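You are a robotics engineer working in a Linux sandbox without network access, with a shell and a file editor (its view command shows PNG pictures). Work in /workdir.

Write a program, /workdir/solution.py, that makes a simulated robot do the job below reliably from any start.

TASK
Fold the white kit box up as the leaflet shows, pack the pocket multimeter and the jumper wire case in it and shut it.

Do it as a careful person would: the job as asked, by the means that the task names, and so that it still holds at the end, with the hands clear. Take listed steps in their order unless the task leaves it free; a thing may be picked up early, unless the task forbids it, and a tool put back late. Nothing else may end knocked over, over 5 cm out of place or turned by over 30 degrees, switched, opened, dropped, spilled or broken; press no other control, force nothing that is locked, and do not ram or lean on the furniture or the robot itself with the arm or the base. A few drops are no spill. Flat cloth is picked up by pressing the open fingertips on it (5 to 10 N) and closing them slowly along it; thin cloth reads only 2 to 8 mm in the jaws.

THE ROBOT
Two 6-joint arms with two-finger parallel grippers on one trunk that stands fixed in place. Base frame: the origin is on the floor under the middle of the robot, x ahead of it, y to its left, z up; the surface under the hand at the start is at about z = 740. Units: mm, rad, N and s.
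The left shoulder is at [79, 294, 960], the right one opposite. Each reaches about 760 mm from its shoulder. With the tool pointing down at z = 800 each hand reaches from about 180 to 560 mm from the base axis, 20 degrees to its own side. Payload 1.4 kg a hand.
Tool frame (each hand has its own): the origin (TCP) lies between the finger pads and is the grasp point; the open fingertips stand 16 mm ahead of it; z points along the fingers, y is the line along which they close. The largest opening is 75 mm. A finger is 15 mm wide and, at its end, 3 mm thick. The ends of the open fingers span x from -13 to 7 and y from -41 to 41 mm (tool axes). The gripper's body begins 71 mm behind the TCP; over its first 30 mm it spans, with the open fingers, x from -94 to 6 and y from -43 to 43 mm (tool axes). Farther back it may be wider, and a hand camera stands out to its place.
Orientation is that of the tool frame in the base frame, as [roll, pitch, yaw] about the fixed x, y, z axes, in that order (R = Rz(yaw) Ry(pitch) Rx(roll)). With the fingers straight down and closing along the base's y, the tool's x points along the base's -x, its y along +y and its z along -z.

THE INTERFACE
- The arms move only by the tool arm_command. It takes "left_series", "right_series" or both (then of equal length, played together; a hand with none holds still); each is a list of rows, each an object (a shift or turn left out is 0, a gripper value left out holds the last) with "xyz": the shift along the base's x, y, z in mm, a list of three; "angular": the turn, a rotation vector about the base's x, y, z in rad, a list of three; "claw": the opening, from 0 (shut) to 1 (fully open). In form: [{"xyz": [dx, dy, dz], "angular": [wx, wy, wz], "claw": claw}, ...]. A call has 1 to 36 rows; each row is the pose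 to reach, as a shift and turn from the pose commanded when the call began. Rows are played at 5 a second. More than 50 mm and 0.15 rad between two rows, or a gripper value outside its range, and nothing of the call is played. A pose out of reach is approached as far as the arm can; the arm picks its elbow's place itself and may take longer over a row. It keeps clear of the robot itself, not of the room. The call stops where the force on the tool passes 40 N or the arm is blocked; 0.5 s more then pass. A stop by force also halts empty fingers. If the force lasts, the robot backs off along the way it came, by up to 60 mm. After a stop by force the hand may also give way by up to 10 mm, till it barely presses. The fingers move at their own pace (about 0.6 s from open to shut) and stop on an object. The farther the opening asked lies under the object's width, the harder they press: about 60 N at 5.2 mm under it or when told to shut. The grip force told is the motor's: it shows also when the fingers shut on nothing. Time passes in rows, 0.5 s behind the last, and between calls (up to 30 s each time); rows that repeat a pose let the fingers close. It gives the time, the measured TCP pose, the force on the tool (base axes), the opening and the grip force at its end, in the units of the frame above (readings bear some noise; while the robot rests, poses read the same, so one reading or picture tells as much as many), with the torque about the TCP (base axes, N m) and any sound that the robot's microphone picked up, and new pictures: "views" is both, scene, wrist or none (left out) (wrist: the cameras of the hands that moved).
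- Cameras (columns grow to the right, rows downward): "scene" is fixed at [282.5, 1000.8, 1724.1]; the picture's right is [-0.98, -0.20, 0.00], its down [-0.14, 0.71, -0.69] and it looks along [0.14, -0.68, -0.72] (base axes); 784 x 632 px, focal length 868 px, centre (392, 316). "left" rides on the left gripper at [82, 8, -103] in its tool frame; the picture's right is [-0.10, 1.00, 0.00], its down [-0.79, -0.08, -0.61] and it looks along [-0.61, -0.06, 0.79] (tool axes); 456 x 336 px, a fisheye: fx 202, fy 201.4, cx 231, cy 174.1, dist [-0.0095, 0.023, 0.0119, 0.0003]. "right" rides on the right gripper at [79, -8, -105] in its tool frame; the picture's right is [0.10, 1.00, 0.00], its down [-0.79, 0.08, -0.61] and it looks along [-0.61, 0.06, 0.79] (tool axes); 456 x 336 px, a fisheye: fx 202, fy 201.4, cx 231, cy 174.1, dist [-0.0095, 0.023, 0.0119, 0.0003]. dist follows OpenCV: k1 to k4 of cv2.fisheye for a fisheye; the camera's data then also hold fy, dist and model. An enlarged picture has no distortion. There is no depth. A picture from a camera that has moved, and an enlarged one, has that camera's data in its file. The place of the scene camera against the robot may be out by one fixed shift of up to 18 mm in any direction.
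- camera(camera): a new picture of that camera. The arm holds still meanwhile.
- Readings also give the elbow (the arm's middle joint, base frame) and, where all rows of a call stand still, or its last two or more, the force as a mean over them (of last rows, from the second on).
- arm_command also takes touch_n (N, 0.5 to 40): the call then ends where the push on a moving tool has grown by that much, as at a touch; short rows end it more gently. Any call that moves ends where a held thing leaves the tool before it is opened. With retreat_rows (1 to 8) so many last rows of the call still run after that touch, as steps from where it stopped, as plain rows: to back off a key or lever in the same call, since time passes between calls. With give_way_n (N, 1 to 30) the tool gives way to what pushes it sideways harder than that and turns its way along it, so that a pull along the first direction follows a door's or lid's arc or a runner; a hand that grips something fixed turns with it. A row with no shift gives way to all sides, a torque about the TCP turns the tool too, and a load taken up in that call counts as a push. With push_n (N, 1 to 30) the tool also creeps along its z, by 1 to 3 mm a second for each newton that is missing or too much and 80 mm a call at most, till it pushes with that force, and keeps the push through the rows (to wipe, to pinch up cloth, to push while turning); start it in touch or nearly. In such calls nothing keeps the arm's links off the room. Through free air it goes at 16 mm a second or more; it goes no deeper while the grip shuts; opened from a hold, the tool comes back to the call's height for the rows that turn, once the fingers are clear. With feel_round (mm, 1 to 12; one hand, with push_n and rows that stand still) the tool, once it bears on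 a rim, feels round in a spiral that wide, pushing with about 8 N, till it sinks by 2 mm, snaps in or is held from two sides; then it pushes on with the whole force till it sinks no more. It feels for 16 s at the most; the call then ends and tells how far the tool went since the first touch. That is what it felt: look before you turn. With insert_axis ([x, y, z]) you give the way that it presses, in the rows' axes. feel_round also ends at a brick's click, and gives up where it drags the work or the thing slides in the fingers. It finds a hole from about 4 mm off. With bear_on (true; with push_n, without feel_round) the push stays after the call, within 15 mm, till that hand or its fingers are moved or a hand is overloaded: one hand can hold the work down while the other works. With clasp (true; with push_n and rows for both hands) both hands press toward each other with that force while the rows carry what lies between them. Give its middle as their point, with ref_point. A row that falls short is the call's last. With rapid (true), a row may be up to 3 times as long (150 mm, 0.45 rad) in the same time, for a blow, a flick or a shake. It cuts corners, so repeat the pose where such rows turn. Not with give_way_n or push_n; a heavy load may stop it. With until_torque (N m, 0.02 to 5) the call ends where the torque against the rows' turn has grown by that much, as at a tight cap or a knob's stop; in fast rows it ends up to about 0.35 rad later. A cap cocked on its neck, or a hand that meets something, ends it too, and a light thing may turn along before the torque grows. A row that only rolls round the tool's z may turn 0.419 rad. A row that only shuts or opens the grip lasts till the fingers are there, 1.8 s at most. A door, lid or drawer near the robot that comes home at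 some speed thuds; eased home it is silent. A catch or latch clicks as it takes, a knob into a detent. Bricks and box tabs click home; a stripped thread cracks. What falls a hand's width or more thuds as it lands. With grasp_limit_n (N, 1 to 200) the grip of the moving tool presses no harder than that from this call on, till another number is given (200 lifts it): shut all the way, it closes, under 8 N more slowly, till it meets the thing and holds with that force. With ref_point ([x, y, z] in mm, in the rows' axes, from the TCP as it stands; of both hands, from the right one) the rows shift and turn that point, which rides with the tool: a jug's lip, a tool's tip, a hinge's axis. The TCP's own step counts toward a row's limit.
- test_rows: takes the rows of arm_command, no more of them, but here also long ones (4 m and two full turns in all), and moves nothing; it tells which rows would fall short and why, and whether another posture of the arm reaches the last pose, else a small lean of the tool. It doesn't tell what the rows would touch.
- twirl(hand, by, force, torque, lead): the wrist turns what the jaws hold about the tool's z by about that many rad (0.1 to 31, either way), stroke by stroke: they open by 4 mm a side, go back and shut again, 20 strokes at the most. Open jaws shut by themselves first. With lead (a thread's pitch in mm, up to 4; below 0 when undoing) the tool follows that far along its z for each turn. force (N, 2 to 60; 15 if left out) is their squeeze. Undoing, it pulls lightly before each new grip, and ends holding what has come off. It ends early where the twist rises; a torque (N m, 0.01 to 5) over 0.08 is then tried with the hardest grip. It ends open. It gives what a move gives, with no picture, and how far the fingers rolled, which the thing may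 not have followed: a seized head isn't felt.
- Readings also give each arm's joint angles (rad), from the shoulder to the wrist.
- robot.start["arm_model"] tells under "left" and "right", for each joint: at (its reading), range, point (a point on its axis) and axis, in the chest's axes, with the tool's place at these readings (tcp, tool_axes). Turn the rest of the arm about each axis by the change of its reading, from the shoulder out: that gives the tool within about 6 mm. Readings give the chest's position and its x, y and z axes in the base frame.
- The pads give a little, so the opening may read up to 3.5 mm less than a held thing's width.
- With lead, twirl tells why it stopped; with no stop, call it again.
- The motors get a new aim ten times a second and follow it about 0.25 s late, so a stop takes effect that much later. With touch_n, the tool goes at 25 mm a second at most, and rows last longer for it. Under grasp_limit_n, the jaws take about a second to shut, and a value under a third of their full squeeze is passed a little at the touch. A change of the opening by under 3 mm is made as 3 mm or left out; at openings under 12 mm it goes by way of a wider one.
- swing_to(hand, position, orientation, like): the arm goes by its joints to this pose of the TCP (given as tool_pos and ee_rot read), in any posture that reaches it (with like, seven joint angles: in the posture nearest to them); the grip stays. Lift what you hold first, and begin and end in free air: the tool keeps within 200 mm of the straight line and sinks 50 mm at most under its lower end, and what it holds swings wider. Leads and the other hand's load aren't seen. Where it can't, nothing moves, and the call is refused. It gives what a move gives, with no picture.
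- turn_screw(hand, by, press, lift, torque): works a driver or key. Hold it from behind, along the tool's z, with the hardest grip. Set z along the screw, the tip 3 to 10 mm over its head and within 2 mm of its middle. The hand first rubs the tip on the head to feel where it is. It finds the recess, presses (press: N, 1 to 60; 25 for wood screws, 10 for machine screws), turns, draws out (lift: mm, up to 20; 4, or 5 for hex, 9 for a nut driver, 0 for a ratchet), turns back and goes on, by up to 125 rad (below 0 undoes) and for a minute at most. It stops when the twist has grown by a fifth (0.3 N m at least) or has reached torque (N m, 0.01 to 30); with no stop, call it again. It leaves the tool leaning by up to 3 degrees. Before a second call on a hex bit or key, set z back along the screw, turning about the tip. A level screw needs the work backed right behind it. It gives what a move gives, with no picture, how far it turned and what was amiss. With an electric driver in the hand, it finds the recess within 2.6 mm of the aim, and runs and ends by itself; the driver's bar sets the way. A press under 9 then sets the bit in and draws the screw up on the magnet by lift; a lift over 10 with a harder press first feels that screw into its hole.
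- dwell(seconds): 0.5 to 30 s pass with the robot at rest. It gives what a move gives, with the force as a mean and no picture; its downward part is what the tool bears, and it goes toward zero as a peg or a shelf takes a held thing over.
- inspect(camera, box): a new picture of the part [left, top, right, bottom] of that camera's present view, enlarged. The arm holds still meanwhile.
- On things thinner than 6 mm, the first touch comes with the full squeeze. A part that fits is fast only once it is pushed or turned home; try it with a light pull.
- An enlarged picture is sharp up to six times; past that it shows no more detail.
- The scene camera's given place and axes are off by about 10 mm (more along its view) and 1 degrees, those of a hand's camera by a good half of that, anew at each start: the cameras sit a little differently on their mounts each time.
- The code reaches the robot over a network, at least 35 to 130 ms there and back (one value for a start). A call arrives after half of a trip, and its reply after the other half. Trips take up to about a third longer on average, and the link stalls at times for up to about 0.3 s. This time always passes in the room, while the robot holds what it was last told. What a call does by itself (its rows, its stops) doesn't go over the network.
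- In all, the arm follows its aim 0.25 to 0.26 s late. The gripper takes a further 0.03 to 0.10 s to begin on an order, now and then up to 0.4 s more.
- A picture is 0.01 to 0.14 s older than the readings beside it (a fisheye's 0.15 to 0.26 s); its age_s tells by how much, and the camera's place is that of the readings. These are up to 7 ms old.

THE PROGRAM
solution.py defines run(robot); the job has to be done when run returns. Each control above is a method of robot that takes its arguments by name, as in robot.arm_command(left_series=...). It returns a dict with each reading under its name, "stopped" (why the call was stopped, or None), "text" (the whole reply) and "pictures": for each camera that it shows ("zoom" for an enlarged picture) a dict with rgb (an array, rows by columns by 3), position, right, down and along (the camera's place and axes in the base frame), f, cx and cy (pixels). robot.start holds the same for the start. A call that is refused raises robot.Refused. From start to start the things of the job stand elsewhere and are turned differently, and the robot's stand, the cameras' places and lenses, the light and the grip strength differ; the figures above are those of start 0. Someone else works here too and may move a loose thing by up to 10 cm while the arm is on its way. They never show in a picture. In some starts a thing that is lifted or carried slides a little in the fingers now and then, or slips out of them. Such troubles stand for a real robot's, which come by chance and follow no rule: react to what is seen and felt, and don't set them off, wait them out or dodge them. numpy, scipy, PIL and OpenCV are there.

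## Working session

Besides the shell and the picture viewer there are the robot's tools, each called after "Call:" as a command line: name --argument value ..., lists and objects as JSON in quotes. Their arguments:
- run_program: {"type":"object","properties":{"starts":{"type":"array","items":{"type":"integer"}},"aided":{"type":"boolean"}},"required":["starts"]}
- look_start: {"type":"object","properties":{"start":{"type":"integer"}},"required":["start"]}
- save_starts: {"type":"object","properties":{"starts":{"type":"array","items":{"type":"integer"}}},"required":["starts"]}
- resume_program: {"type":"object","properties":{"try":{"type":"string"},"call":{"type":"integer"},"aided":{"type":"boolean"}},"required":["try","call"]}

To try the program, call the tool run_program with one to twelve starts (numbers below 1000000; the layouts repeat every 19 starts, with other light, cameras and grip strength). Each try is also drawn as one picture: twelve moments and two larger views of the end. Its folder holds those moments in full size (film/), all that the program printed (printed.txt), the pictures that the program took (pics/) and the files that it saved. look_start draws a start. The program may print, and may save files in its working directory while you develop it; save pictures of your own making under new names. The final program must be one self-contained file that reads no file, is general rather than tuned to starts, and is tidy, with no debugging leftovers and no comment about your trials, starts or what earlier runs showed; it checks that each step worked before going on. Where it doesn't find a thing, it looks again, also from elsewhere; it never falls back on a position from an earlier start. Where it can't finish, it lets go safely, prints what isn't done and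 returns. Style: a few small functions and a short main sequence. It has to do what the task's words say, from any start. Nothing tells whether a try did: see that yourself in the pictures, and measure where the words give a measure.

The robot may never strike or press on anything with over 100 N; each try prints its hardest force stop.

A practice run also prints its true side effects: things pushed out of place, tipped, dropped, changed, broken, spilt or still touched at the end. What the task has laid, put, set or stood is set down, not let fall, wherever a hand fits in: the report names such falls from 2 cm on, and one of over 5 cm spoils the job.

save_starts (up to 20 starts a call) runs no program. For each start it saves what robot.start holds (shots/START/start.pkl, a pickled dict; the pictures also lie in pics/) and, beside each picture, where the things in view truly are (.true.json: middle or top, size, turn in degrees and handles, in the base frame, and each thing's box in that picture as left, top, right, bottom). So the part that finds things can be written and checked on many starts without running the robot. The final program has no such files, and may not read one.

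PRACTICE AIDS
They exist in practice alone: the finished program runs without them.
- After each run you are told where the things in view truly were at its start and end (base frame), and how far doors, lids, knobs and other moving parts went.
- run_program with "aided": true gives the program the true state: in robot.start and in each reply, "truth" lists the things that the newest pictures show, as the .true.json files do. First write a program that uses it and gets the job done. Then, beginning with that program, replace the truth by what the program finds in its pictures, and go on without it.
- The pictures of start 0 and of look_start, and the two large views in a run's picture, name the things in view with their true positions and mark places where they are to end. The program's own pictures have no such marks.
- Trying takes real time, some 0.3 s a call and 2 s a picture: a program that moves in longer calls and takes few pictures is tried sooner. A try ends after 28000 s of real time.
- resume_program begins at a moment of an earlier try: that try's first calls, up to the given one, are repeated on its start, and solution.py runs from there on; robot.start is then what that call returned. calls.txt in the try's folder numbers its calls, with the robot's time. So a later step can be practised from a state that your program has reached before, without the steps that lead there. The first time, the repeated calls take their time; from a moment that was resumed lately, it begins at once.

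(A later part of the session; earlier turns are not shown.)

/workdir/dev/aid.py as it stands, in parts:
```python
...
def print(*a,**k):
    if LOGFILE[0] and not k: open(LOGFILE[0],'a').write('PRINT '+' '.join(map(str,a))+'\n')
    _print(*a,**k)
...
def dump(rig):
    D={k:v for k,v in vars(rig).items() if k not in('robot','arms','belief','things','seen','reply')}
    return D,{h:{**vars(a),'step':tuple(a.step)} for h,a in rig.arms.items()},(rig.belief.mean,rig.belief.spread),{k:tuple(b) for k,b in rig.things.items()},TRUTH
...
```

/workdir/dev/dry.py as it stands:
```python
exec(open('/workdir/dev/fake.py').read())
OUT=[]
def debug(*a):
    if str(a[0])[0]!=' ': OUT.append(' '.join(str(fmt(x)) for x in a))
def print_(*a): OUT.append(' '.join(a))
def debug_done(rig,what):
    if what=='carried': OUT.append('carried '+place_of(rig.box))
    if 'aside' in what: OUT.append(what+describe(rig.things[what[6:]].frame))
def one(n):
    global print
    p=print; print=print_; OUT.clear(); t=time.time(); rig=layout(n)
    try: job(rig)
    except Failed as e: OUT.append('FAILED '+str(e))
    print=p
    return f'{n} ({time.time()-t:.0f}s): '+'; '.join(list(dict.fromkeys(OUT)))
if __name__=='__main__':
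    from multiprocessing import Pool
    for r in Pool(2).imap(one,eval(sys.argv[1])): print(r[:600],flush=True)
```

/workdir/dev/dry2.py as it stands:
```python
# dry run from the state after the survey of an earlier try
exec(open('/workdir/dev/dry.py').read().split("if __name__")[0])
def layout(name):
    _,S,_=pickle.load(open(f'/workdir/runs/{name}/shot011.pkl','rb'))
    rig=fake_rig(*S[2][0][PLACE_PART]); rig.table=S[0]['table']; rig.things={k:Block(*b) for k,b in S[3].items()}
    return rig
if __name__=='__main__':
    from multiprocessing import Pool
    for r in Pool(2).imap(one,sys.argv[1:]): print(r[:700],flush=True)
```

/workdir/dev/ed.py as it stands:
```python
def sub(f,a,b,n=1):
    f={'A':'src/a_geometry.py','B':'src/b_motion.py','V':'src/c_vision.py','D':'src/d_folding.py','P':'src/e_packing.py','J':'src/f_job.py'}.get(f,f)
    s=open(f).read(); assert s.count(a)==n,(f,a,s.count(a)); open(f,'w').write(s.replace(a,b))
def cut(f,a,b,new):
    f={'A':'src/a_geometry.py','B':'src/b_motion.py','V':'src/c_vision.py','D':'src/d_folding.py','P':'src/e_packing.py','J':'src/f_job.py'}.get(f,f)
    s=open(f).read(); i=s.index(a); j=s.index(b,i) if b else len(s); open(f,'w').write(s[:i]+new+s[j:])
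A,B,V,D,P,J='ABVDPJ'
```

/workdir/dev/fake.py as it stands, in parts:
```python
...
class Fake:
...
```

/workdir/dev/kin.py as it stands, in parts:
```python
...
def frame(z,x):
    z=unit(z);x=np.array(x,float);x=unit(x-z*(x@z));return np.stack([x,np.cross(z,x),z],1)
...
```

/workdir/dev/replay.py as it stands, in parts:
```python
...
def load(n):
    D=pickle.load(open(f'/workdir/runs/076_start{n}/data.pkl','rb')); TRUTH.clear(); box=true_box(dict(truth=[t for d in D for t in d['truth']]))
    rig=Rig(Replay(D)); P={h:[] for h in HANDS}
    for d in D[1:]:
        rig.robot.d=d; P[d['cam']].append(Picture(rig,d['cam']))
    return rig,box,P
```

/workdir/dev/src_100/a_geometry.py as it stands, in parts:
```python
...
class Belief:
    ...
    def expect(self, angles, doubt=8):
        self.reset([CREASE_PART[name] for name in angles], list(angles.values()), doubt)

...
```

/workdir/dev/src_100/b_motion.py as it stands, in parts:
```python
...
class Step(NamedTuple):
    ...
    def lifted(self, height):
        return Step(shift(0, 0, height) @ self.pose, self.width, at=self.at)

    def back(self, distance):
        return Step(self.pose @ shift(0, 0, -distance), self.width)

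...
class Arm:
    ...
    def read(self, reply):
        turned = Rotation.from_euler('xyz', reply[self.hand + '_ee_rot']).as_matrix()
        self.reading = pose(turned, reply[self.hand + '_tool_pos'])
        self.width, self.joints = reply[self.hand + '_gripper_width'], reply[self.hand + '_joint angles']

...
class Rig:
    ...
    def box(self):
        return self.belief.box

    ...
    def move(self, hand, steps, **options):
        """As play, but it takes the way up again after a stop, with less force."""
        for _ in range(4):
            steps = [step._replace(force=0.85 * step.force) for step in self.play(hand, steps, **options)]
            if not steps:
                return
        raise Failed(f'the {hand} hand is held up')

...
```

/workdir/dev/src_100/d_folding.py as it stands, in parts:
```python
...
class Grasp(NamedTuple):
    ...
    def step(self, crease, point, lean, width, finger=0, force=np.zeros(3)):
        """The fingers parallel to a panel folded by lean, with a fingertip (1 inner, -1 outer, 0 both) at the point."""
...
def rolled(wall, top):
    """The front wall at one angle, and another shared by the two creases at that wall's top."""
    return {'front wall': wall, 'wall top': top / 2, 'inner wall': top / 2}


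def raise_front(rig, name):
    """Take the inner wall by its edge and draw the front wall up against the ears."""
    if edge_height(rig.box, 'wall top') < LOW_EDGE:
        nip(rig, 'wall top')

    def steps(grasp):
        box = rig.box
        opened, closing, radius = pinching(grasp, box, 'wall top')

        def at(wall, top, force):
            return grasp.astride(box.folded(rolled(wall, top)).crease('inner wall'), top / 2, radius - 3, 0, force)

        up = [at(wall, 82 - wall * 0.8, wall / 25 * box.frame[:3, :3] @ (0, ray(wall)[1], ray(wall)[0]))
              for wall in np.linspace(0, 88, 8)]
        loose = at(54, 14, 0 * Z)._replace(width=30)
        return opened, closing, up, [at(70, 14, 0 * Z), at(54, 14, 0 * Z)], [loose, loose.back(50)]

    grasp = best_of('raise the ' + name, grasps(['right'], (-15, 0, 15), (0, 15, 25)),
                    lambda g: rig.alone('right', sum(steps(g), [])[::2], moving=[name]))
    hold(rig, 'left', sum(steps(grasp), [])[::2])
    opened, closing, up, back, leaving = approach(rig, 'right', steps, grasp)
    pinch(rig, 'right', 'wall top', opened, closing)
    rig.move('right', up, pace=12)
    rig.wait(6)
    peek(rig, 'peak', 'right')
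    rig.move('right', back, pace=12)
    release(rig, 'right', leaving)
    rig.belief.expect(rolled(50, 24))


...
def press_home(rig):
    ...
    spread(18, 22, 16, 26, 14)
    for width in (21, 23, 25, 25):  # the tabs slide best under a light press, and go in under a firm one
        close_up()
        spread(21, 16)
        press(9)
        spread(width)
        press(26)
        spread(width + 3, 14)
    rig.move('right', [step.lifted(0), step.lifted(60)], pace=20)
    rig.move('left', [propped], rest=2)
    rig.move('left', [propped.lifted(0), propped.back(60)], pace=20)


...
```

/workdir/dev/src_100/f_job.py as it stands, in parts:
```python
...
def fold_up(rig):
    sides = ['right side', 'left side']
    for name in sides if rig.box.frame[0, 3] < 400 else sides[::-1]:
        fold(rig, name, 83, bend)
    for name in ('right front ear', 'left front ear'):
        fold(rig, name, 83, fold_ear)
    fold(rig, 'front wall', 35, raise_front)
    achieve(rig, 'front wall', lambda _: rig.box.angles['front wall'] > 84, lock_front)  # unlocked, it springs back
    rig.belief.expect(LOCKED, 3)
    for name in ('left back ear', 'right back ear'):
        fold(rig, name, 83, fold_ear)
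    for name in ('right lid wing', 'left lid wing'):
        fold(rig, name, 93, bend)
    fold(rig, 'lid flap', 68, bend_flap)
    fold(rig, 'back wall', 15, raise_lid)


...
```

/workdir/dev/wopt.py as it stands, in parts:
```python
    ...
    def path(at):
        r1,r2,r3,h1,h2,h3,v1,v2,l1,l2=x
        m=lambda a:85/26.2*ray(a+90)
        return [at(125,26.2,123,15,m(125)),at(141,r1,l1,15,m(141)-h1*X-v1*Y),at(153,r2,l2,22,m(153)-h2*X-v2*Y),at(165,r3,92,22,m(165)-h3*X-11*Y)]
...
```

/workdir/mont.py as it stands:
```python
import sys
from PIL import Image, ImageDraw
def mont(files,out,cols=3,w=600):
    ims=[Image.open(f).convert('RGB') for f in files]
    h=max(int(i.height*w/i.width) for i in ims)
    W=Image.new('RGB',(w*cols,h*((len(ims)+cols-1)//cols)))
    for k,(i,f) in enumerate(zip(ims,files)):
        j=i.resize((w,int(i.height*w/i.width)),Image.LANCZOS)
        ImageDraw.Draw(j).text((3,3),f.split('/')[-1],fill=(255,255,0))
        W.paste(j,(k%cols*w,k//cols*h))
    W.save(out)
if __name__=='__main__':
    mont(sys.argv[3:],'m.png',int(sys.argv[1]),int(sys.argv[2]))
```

```bash
cd /workdir; grep -v "^TEXT head" runs/096_start62/log.txt | sed 's/\[ */[/g; s/  */ /g' | awk '/\[640.8\]/,/fold_ear left back/' | cut -c1-190 | head -48; ls runs/096_start62/fit03*; python mont.py 3 600 runs/096_start62/fit03{2,3,4,5,6,7}.jpg
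```

```text
 [640.8] over r [38.4 -53.4 30.1][38.4 -101.5 30.1] e[-0.1 -0.8 -7.4][-0. -0. -0.1] w48.1 F[1 2 4] t | d-0,-2,0.5 fw=89 wt=12 iw=121
 [646.7] squeezed r [37.8 -73.4 10.2][37.8 -81.7 10.2] e[-0.8 1.6 0.7][-0.3 -0.3 -0.2] w8.3 F[0 2 16] t | d-0,-2,0.4 rfe=90 fw=91 wt=57 iw=122
 plan prop the inner wall 52 9.5 stand
 look 31 117/133s2 377,54,-2.2 rs=87 ls=88 rfe=87 lfe=87 rbe=-14 lbe=-12 fw=95 wt=60 iw=120 | d-0,0,0.8 rfe=90 lfe=90 fw=91
 [658.7] propped l [-52. -56.2 -2.4][-48.3 -66.4 4.7] e[-3.5 4. -7.3][1.5 0.5 0.2] w13.0 F[1 3 21] t | d-0,0,0.8 lfe=90 fw=91
 plan press the wall home 45 -45 15 55 20.4 arm
 look 32 113/115s3 378,57,-1.7 rs=89 ls=88 rfe=87 lfe=84 rbe=-14 lbe=-13 fw=90 wt=61 iw=120 | d-1,-3,0.3 lfe=90 wt=57
 [676.2] press r [42.3 -80.6 44.1][42.3 -80.6 44.1] e[1.1 -2.5 -8.6][-0.9 -0.1 0.1] w0.0 F[-2 0 24] t[0 0 1 0 0 0] | d-1,-3,0.3 lfe=90 wt=70 iw=108
 [677.7] push l [-53.3 -58.6 -2.5][-48.9 -70.8 6.2] e[-3.3 3. -6.8][1. 0.3 0.1] w15.6 F[0 2 19] t | d-1,-3,0.3 lfe=90 wt=71 iw=109
 [683.8] push l [-53.3 -58.7 -2.6][-48.7 -71.7 6.7] e[-3.2 2.6 -6.6][0.9 0.3 -0.1] w16.6 F[0 3 20] t | d-1,-3,0.3 lfe=90 wt=71 iw=109
 [685.0] push l [-53.3 -58.7 -2.6][-48.7 -71.7 6.7] e[-3.2 2.6 -6.6][0.9 0.3 -0.1] w16.6 F[1 1 20] t | d-1,-3,0.3 lfe=90 wt=71 iw=109
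 [691.1] push l [-53.2 -58.5 -2.7][-48.5 -71.9 6.9] e[-3.1 2.6 -6.5][1. 0.2 -0.1] w17.2 F[0 4 19] t | d-1,-3,0.4 lfe=90 wt=70 iw=110
TEXT heard: click, click
 [692.4] push l [-52.7 -59.3 -2.5][-48.6 -70.7 5.7] e[-2.9 2.8 -6.9][0.9 0.2 0.1] w14.6 F[0 2 19] t | d-1,-3,0.3 rfe=90 lfe=90 wt=80 iw=99
 plan look z[0.01,0.26,-0.97]x[-0.03,-0.97,-0.26] 25.0 strain
 box [396. 94. -20.7] 0.32
[703.6] #33 lock_front front wall 27/148s5 98/140s6 107/153s4 > lfe=84 fw=60 wt=80 iw=99 401,105,-19.1 | d-3,-39,-0.2 z781.0 lfe=90 fw=90
 plan move the box left side left 0 0 1 25.0 strain
PRINT Trying again, as the box is not where it was.
 plan look z[-0.08,-0.24,-0.97]x[0.32,0.91,-0.26] 25.0 strain
 box [390. 76. -20.1] 0.45
[722.8] #35 lock_front front wall 55/171s2 47/108s1 100/119s1 100/120s1 > fw=63 390,76,-20.1 | d-0,-18,0.3 lfe=90 fw=90
 plan move the box left side left 0 0 1 25.0 strain
 look 36 90/115s2 386,75,-20.1 rs=87 ls=91 rfe=87 lfe=84 rbe=-13 lbe=-13 fw=66 wt=81 iw=99 | d3,-15,0.4 ls=89 lfe=90 fw=90
 plan look z[-0.01,-0.26,-0.97]x[0.03,0.97,-0.26] 25.0 strain
[740.6] #37 carried 185/203s6 190/202s1 > fw=89 379,41,-2.0 | d-2,-1,0.3 lfe=90
plan roll the wall over right -45 0 1 1.0 joints
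 plan hold the box z[-0.02,-0.71,-0.71]x[-1.0,0.03,-0.0] 25.0 strain
 look 38 188/198s2 378,43,-2.0 rs=90 ls=92 rfe=87 lfe=86 rbe=-13 lbe=-12 fw=90 wt=78 iw=99 | d-0,-4,0.3 lfe=90
 [766.4] over r [36.2 -44.8 13. ][36.3 -77.8 12.6] e[-2.1 4.6 -18.8][0.7 0.6 0.2] w33.0 F[1 0 0] t | d2,-2,1.5 lfe=90 fw=90 wt=78 iw=101
 [772.8] squeezed r [31.1 -72.3 1.1][31.2 -80.9 1.1] e[-7.1 2.5 -8.5][-0. 1.1 0.2] w8.6 F[2 4 15] t | d1,-2,1.4 lfe=90 fw=90 wt=76 iw=104
 plan prop the inner wall 52 8.8 stand
 look 39 106/119s2 379,42,-1.1 rs=90 ls=92 rfe=87 lfe=86 rbe=-13 lbe=-12 fw=93 wt=60 iw=120 | d0,-0,0.5 lfe=90 fw=90 wt=76 iw=104
 [784.8] propped l [-50.5 -55.2 -1.7][-46.6 -65.7 5.6] e[-1.9 4.8 -6.5][1.8 0.4 0.3] w13.3 F[0 5 21] t | d0,-0,0.5 lfe=90 fw=90 wt=76 iw=104
 plan press the wall home 45 -45 15 55 20.7 arm
 look 40 104/109s2 381,45,-0.8 rs=90 ls=91 rfe=87 lfe=86 rbe=-13 lbe=-12 fw=90 wt=60 iw=120 | d-2,-4,0.2 lfe=90 wt=75 iw=104
 [800.0] press r [42.4 -79.3 42.1][42.4 -79.3 42.1] e[1.2 -1.4 -10.7][-0.5 0.2 0.3] w0.0 F[-1 -1 24] t[0 0 0 0 0 0] | d-2,-4,0.2 lfe=90 wt=82 iw=97
 [801.5] push l [-53.2 -58.2 -1.6][-48.9 -70. 6.8] e[-1.5 4.2 -5.9][1.2 0.3 0.2] w15.1 F[1 3 21] t | d-2,-4,0.2 lfe=90 wt=83 iw=97
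 [807.5] push l [-53.3 -57.7 -1.7][-48.4 -71.3 8.1] e[-1.5 3.8 -5.3][1. 0.1 0.3] w17.4 F[-1 4 21] t | d-2,-4,0.2 lfe=90 wt=84 iw=97
 [808.8] push l [-53.3 -57.8 -1.7][-48.4 -71.4 8.1] e[-1.4 3.7 -5.4][1. 0.1 0.3] w17.4 F[0 3 20] t | d-2,-4,0.2 lfe=90 wt=84 iw=97
 [814.9] push l [-53.4 -57.6 -1.7][-48.4 -71.4 8.2] e[-1.5 3.8 -5.3][1. 0.1 0.3] w17.7 F[-1 3 22] t | d-2,-4,0.3 lfe=90 wt=83 iw=97
 [816.2] push l [-52.7 -60.1 -0.6][-48.7 -71.2 7.5] e[-1.2 2.7 -5.2][0.8 0.2 0.3] w14.3 F[-1 2 19] t | d-2,-4,0.3 lfe=90 wt=92 iw=89
 [821.5] seated l [-52.8 -60.5 -1. ][-48.7 -71.6 7.1] e[-1.3 2.3 -5.6][0.8 0.1 0.5] w14.3 F[0 4 19] t | d-3,-5,0.4 lfe=90 wt=92 iw=88
 [827.5] push l [-53.1 -59.7 -1.5][-48.7 -71.8 7.2] e[-1.4 2.6 -5.8][0.8 0.2 0.4] w15.6 F[1 3 19] t | d-3,-5,0.5 lfe=90 wt=92 iw=88
 [828.9] push l [-53.2 -59.8 -1.5][-48.8 -71.9 7.2] e[-1.5 2.5 -5.8][0.8 0.2 0.4] w15.6 F[1 2 20] t | d-3,-5,0.5 lfe=90 wt=92 iw=88
 [830.5] press r [41.6 -78.8 45.3][41.6 -78.8 45.3] e[0.3 -0.9 -7.5][-0.2 0.1 0.2] w0.0 F[-4 -2 8] t[0 0 0 0 0 0] | d-3,-5,0.5 lfe=90 wt=92 iw=89
 [836.6] push l [-53.3 -59.8 -1.5][-48.8 -72.1 7.4] e[-1.6 2.4 -5.7][0.8 0.2 0.4] w15.9 F[0 4 21] t | d-3,-5,0.4 lfe=90 wt=91 iw=90
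 [838.5] press r [41.1 -79.8 40.7][41.1 -79.8 40.7] e[-0. -1.8 -12.1][-0.5 0.3 0.3] w0.0 F[2 0 26] t[0 0 0 0 0 0] | d-3,-5,0.5 lfe=90 wt=91 iw=90
runs/096_start62/fit030.jpg
runs/096_start62/fit031.jpg
runs/096_start62/fit032.jpg
runs/096_start62/fit033.jpg
runs/096_start62/fit034.jpg
runs/096_start62/fit035.jpg
runs/096_start62/fit036.jpg
runs/096_start62/fit037.jpg
runs/096_start62/fit038.jpg
runs/096_start62/fit039.jpg
```

View /workdir/m.png

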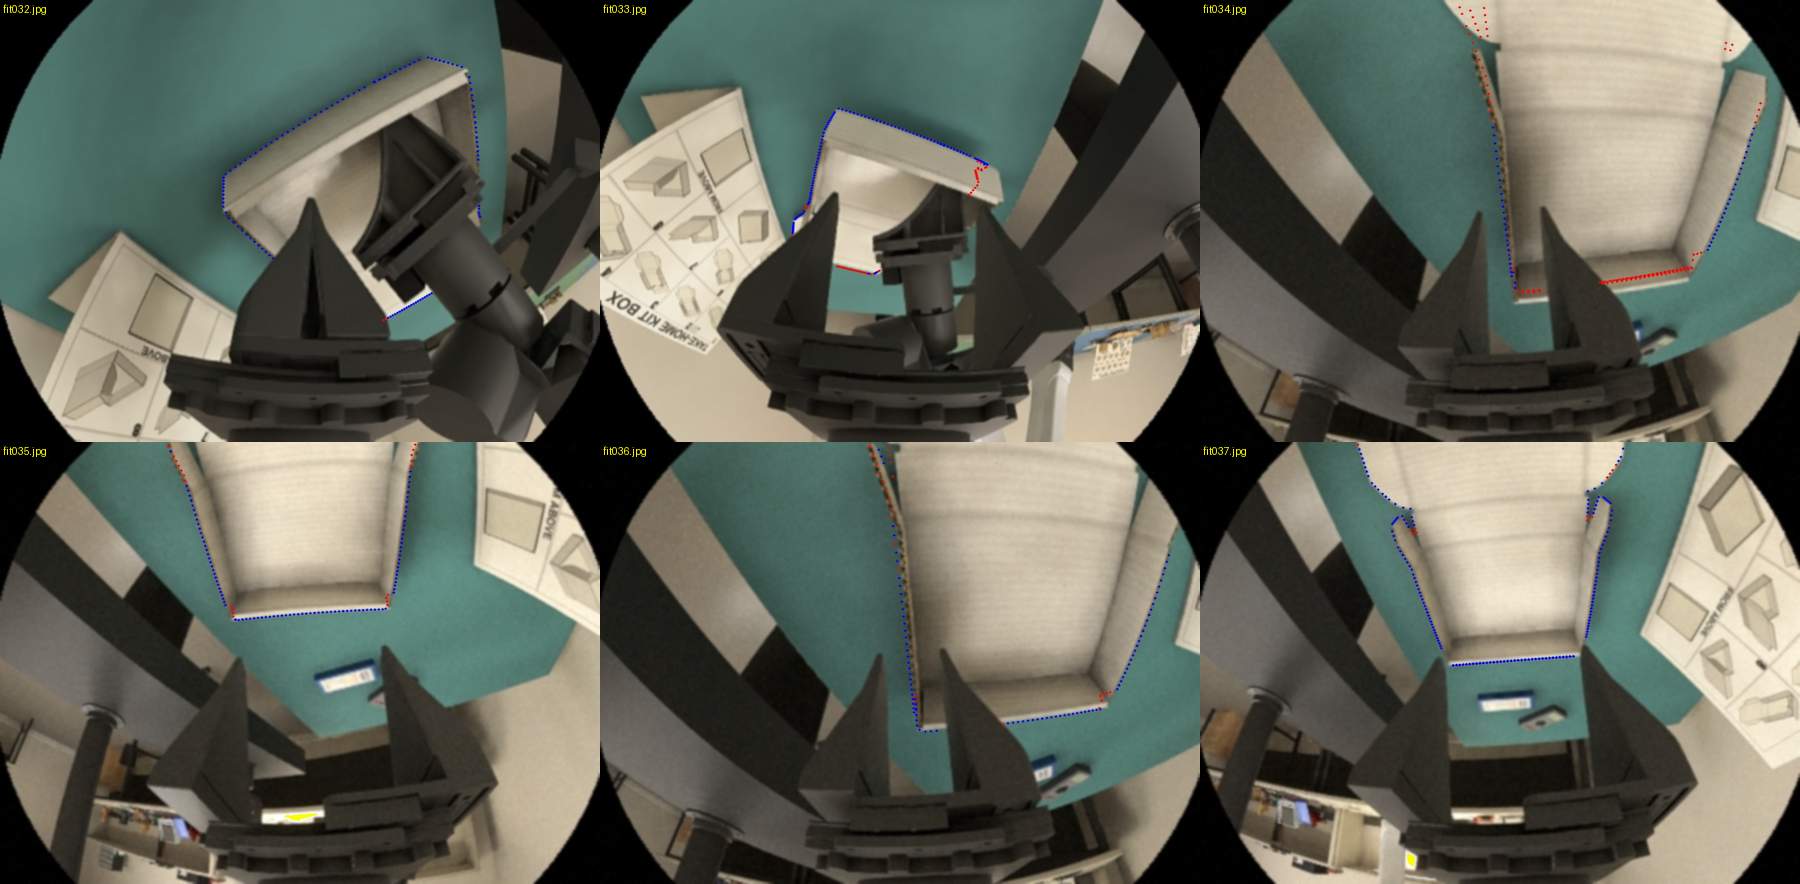

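```bash
cd /workdir; f(){ grep -v "^TEXT head" runs/$1/log.txt | sed 's/\[ */[/g; s/  */ /g' | awk "$2" | cut -c1-185 | head -$3; echo; }; f 096_start64 '/bend right side/,/#25 fold_ear/' 36 | grep -v "plan look\|plan hold"; f 096_start58 '/fold_ear left front/,/roll the wall/' 30| grep -v "plan look\|plan hold"
```

```text
[212.8] #13 bend right side 80/92s2 81/92s1 > rs=88 rfe=-14 rbe=-13 266,147,8.8 | d-1,0,0.3 
 plan move the box right side left 0 15 -1 25.0 strain
 look 14 70/81s2 265,148,9.1 rs=89 rfe=-12 rbe=-13 | d-1,-1,-0.0 
[237.7] #15 carried 156/171s4 163/171s2 > rs=82 381,57,-1.4 | d-3,-1,-0.1 
 plan raise the left side left 0 0 1 20.5 stand
 look 16 83/95s1 380,58,-1.8 rs=82 rfe=-11 rbe=-13 | d-2,-1,0.3 
 [251.5] closed l [-76.9 6.3 -2.4][-144. 6.2 -5.2] e[-0.1 -0.2 -4.8][-0.2 1. 0.1] w67.1 F[-7 -1 23] t[0 0 0 0 0 0] 
 [262.0] rocked l [-76.9 5.7 -1.7][-139. 5.5 16.6] e[0.7 -1. -5.2][0.3 -0.2 0.1] w64.7 F[-6 -1 24] t[0 0 0 0 0 0] | d-3,-1,0.2 ls=27
 [275.3] closed l [-78.4 4.9 -2.4][-145.4 5. -5.3] e[-1.6 -1.3 -4.8][-0.8 0.9 -0.1] w67.1 F[-5 0 23] t[0 0 0 0 0 0] 
 [287.5] rocked l [-82.7 3.7 -1.4][-135.7 3.9 21.8] e[-1.9 -2.6 -6.2][-0.4 -0. -0.1] w57.9 F[-4 0 23] t[0 0 0 0 0 0] | d-5,-1,0.2 ls=45
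 [300.3] closed l [-79.4 4.8 -2.3][-144.6 4.6 -5.1] e[-1.7 -1.5 -4.6][-1. 0.8 0.1] w65.3 F[-6 0 22] t[0 0 0 0 0 0] 
 [312.5] rocked l [-95.9 2.6 -1.2][-132.8 3. 16.1] e[-6.8 -3.6 -9.1][-0.7 1.4 -0.4] w40.7 F[-4 0 20] t[0 0 0 0 0 0] | d-1,-0,0.7 ls=50
 plan bend the left side left 40 0 1 22.8 stand
 look 17 82/99s1 379,57,-1.5 rs=81 ls=27 rfe=-11 rbe=-13 | d-1,0,0.3 
 [356.2] pinched l [-96.6 44.8 32.6][-98.6 44.8 32.4] e[1.8 -1.6 -0.9][-0.4 -0.2 0.1] w2.0 F[-1 0 0] t 
 [360.3] in l [-63.2 44.6 20.6][-76. 44.7 28.8] e[1.8 -1.7 -2.2][-0.6 -0.3 0.3] w15.2 F[0 -2 1] t | d-0,1,0.2 ls=123
 lead [-30.3 14.5 38.3] 0.0
 [372.2] peak l [-40.9 44.7 9.3][-62.9 44.7 9.8] e[3. -1.6 -8.7][-0.8 -0.6 0.1] w22.0 F[-2 -1 16] t | d-0,1,0.2 ls=160 lfe=-76 lbe=-76
[377.7] #18 bend left side 169/190s5 169/190s1 > ls=95 lfe=-42 lbe=-40 381,57,-1.4 | d-1,1,0.1 
 plan fold the right front ear right -27.0 68.0 1 0 120 19.3 joints
 look 19 96/121s2 383,58,-0.8 rs=80 ls=95 rfe=-12 lfe=-42 rbe=-12 lbe=-40 | d-4,-0,-0.5 
 [418.1] peak r [61.5 -52.9 35. ][60.5 -54.6 35.2] e[-1.5 1.8 2.6][0.5 0.1 0.9] w2.0 F[-2 -1 0] t | d-4,-0,-0.5 rfe=119
[427.8] #20 fold_ear right front ear 152/190s2 153/188s1 > rfe=70 380,57,-1.1 | d-0,0,-0.1 
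 plan fold the right front ear right -27.0 68.0 1 0 135 5.3 joints
 look 21 84/105s1 381,58,-1.3 rs=80 ls=96 rfe=70 lfe=-42 rbe=-12 lbe=-41 | d-1,-1,0.1 
 [448.4] peak r [70.9 -44.5 33.4][69.6 -45.9 33.6] e[0.5 1.2 2.2][-0.1 -0.5 0.9] w2.0 F[-1 -1 1] t | d-1,-1,-0.0 rfe=134
[459.3] #22 fold_ear right front ear 156/190s1 155/189s1 > rfe=79 379,56,-1.1 | d0,2,-0.2 
plan fold the right front ear right -27.0 90.0 1 0 150 -34.2 joints
PRINT Trying again, as no room to fold the right front ear.

[490.9] #26 fold_ear left front ear 200/215s2 200/214s1 > lfe=89 374,56,2.5 | d-1,2,0.0 
 plan raise the wall top right 15 -12 1 18.1 left front ear
 look 27 106/127s1 375,56,2.0 rs=85 ls=92 rfe=87 lfe=88 rbe=-11 lbe=-21 | d-2,2,0.5 
 [506.4] closed r [-17.7 -113.5 -3. ][-17.2 -175.9 -5.6] e[-2.4 1. -5.4][-0.9 0.2 0.4] w62.4 F[2 -5 24] t[0 0 0 0 0 0] 
 [518.3] rocked r [-16.7 -112.9 -2.8][-16.5 -167.4 18.6] e[-1.5 2.5 -7.9][1. 0.4 0.1] w58.5 F[2 -7 24] t[0 0 0 0 0 0] | d-2,2,0.5 wt=15 iw=18
 [529.3] closed r [-18.3 -115.9 -2.8][-17.7 -176. -5.5] e[-3. -0.2 -5.3][-0.7 0.2 0.6] w60.2 F[2 -4 20] t[0 -1 1 0 0 0] 
 [543.9] rocked r [-16.6 -126. -2.2][-16.6 -165.2 22.3] e[-1.4 -5. -10.6][-0.4 0.6 -0.4] w46.3 F[1 -4 21] t[0 -1 1 0 0 0] | d-2,2,0.5 wt=9 iw=32
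 [557.4] closed r [-16.6 -114.4 -2.9][-16. -174.4 -5.6] e[-1.4 1.3 -5.3][-0.8 -0.2 0.6] w60.1 F[2 -5 21] t[0 -1 0 0 0 0] 
 [571.9] rocked r [-14.6 -125.8 -2.2][-15. -163.8 21.4] e[0.3 -4.3 -11. ][-0.2 0.1 -0.6] w44.7 F[1 -3 22] t[0 -1 0 0 0 0] | d-2,2,0.5 wt=6 iw=45
 plan raise the front wall right 0 0 1 25.0 strain
 look 28 107/128s1 374,56,2.3 rs=85 ls=92 rfe=87 lfe=89 rbe=-11 lbe=-21 wt=5 iw=17 | d-0,2,0.3 wt=1
 [593.6] pinched r [-7.7 -132.3 40.6][-7.7 -134.3 40.4] e[-1.2 -1.7 3.9][0.3 0.1 -0. ] w2.0 F[-3 -5 1] t 
 [604.0] peak r [-6.9 -80.5 89.8][-6.9 -82.5 90.2] e[-0.5 -3.8 3. ][-0.9 -0.1 0.1] w2.0 F[0 -4 0] t | d-1,3,0.2 z745.0 fw=75 wt=0 iw=24
[614.9] #29 raise_front front wall 254/278s4 254/277s1 > fw=32 wt=36 iw=3 373,59,2.7 | d-0,-0,-0.0 fw=41 wt=-1 iw=26
 plan raise the front wall right 0 -15 1 25.0 strain
 look 30 97/123s3 372,58,3.0 rs=88 ls=92 rfe=90 lfe=89 rbe=-10 lbe=-21 fw=32 wt=35 iw=3 | d1,-0,-0.4 rfe=88 fw=41 wt=-1 iw=26
 [637.3] pinched r [1.4 -99.6 63.8][1.4 -101.8 64.9] e[1.3 4. 6.2][0.8 -0.4 0. ] w2.5 F[-1 -3 4] t 
 [650.5] peak r [1. -76.4 89.5][1. -79.1 90. ] e[0.9 -0.5 2.6][0.3 -0.4 0.2] w2.7 F[0 -4 0] t | d1,1,-0.4 z746.0 fw=77 wt=0 iw=23 bw=3
[661.4] #31 raise_front front wall 271/289s3 268/289s1 > rfe=90 fw=37 wt=31 373,60,2.9 | d-0,-1,-0.3 fw=43 wt=-1 iw=26
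 plan roll the wall over right -45 0 1 3.7 arm
```

```bash
cd /workdir; grep -h "raise_front" runs/09[56]_start*/log.txt | sed 's/.*raise_front front wall//; s/ [0-9]*,-*[0-9]*,-*[0-9.]* | d[^ ]*/ |/' | cut -c1-120
```

```text
 243/254s2 244/253s1 > fw=42 wt=23 iw=3 | fw=45 wt=0 iw=23
 208/219s1 208/219s0 > fw=46 wt=11 iw=12 | wt=1 iw=24
 145/153s2 143/153s1 > fw=41 wt=24 iw=6 | fw=45 wt=-1 iw=25
 203/231s3 204/231s1 > fw=31 wt=16 iw=25 | fw=39 wt=-0
 252/272s3 250/273s1 > rfe=91 fw=36 wt=31 iw=4 | fw=42 wt=-1 iw=27
 186/219s2 186/218s1 > fw=45 wt=10 iw=16 | wt=4 iw=22
 230/250s3 222/245s1 > fw=41 wt=25 iw=4 | fw=46 wt=-1 iw=24
 221/249s2 225/246s1 > rbe=-21 fw=42 wt=8 iw=20 | rbe=-42 fw=44 wt=0 iw=24
 130/132s2 129/132s1 > fw=43 wt=11 iw=15 | wt=-1 iw=25
 219/239s3 218/237s1 > fw=43 wt=23 | wt=-0 iw=24
 210/238s3 216/238s2 > fw=38 wt=29 iw=5 | ls=88 fw=44 wt=-1 iw=24
 219/236s2 219/236s1 > fw=43 wt=22 iw=4 | wt=2 iw=23
 222/240s2 226/240s1 > fw=43 wt=22 iw=5 | wt=3 iw=23
 238/251s2 232/251s1 > fw=42 wt=25 iw=3 | fw=45 wt=3 iw=22
 254/278s4 254/277s1 > fw=32 wt=36 iw=3 | fw=41 wt=-1 iw=26
 271/289s3 268/289s1 > rfe=90 fw=37 wt=31 | fw=43 wt=-1 iw=26
 214/225s1 215/226s1 > fw=45 wt=11 iw=14 | wt=2 iw=22
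 146/149s2 144/146s1 > fw=41 wt=26 iw=4 | fw=45 wt=-1 iw=25
 150/162s2 150/162s1 > fw=42 wt=23 iw=3 | fw=45 wt=-1 iw=24
 213/223s1 213/223s1 > fw=44 wt=8 iw=18 | wt=-2 iw=24
 191/216s2 194/218s1 > fw=42 wt=10 iw=20 | fw=46 wt=-1 iw=23
 191/216s1 196/218s1 > fw=44 wt=10 iw=17 | wt=2 iw=23
 244/259s3 246/259s2 > fw=40 wt=27 iw=4 | fw=44 wt=0 iw=24
 182/218s2 181/216s1 > fw=42 wt=7 iw=19 | fw=45 wt=-1 iw=24
 248/259s2 249/259s1 > fw=43 wt=22 iw=3 | wt=-1 iw=25
 145/149s2 146/149s1 > fw=41 wt=25 iw=4 | fw=45 wt=-1 iw=25
```

```bash
cd /workdir; cat > /tmp/e4.py <<'EOF'
import sys; sys.path.insert(0,'dev')
from ed import *
sub(D,"rig.belief.expect(rolled(50, 24))","rig.belief.expect({name: 44, 'wall top': 0, 'inner wall': 24}, 5)")
sub(D,'''    rig.move('right', [step.lifted(0), step.lifted(60)], pace=20)
    rig.move('left', [propped], rest=2)
    rig.move('left', [propped.lifted(0), propped.back(60)], pace=20)
''','''    rig.move('right', [step._replace(force=-12 * Z)], pace=12)  # holds the box down while the left hand comes free
    rig.move('left', [propped], rest=2)
    rig.move('left', [propped.lifted(0), propped.back(60)], pace=20)
    rig.move('right', [step.lifted(0), step.lifted(60)], pace=20)
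''')
sub(J,'''    sides = ['right side', 'left side']
    for name in sides if rig.box.frame[0, 3] < 400 else sides[::-1]:
''','''    first, second = ('right side', 'left side')[::1 if rig.box.frame[0, 3] < 400 else -1]
    for name in (first, second, first):  # the box is slid along by the first, which may open it a little
''')
EOF
python /tmp/e4.py
cat > dev/regress.py <<'EOF'
# hashes of all commands in dry runs
exec(open('/workdir/dev/dry2.py').read().split("if __name__=='__main__':\n    from")[0])
import hashlib
REC=[]
_ac=Fake.arm_command
def ac(s,**k):
    REC.append(hashlib.md5(json.dumps({a:(b if not isinstance(b,list) else [[np.round(np.array(v,float),4).__add__(0.0).tolist() for v in r.values()] for r in b]) for a,b in k.items()}).encode()).hexdigest()[:6]); return _ac(s,**k)
Fake.arm_command=ac
def two(n):
    REC.clear(); r=one(n); return n,list(REC),r
if __name__=='__main__':
    from multiprocessing import Pool
    res=Pool(2).map(two,['096_start57','096_start60','096_start79','096_start61'])
    if len(sys.argv)>1: pickle.dump(res,open('/tmp/base.pkl','wb'))
    for (n,a,r),(_,b,_) in zip(res,pickle.load(open('/tmp/base.pkl','rb'))):
        print(n,len(a),len(b),'same' if a==b else ('first diff',next((i for i,(x,y) in enumerate(zip(a,b)) if x!=y),None)),r[-60:])
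EOF
OMP_NUM_THREADS=1 timeout 550 python dev/regress.py save
```

```text
096_start57 422 422 same  carried 382,55,-2.0; The box is folded up, packed and shut.
096_start60 457 457 same  carried 402,55,-8.0; The box is folded up, packed and shut.
096_start79 457 457 same  carried 402,55,-8.0; The box is folded up, packed and shut.
096_start61 434 434 same  carried 387,55,-8.0; The box is folded up, packed and shut.
```

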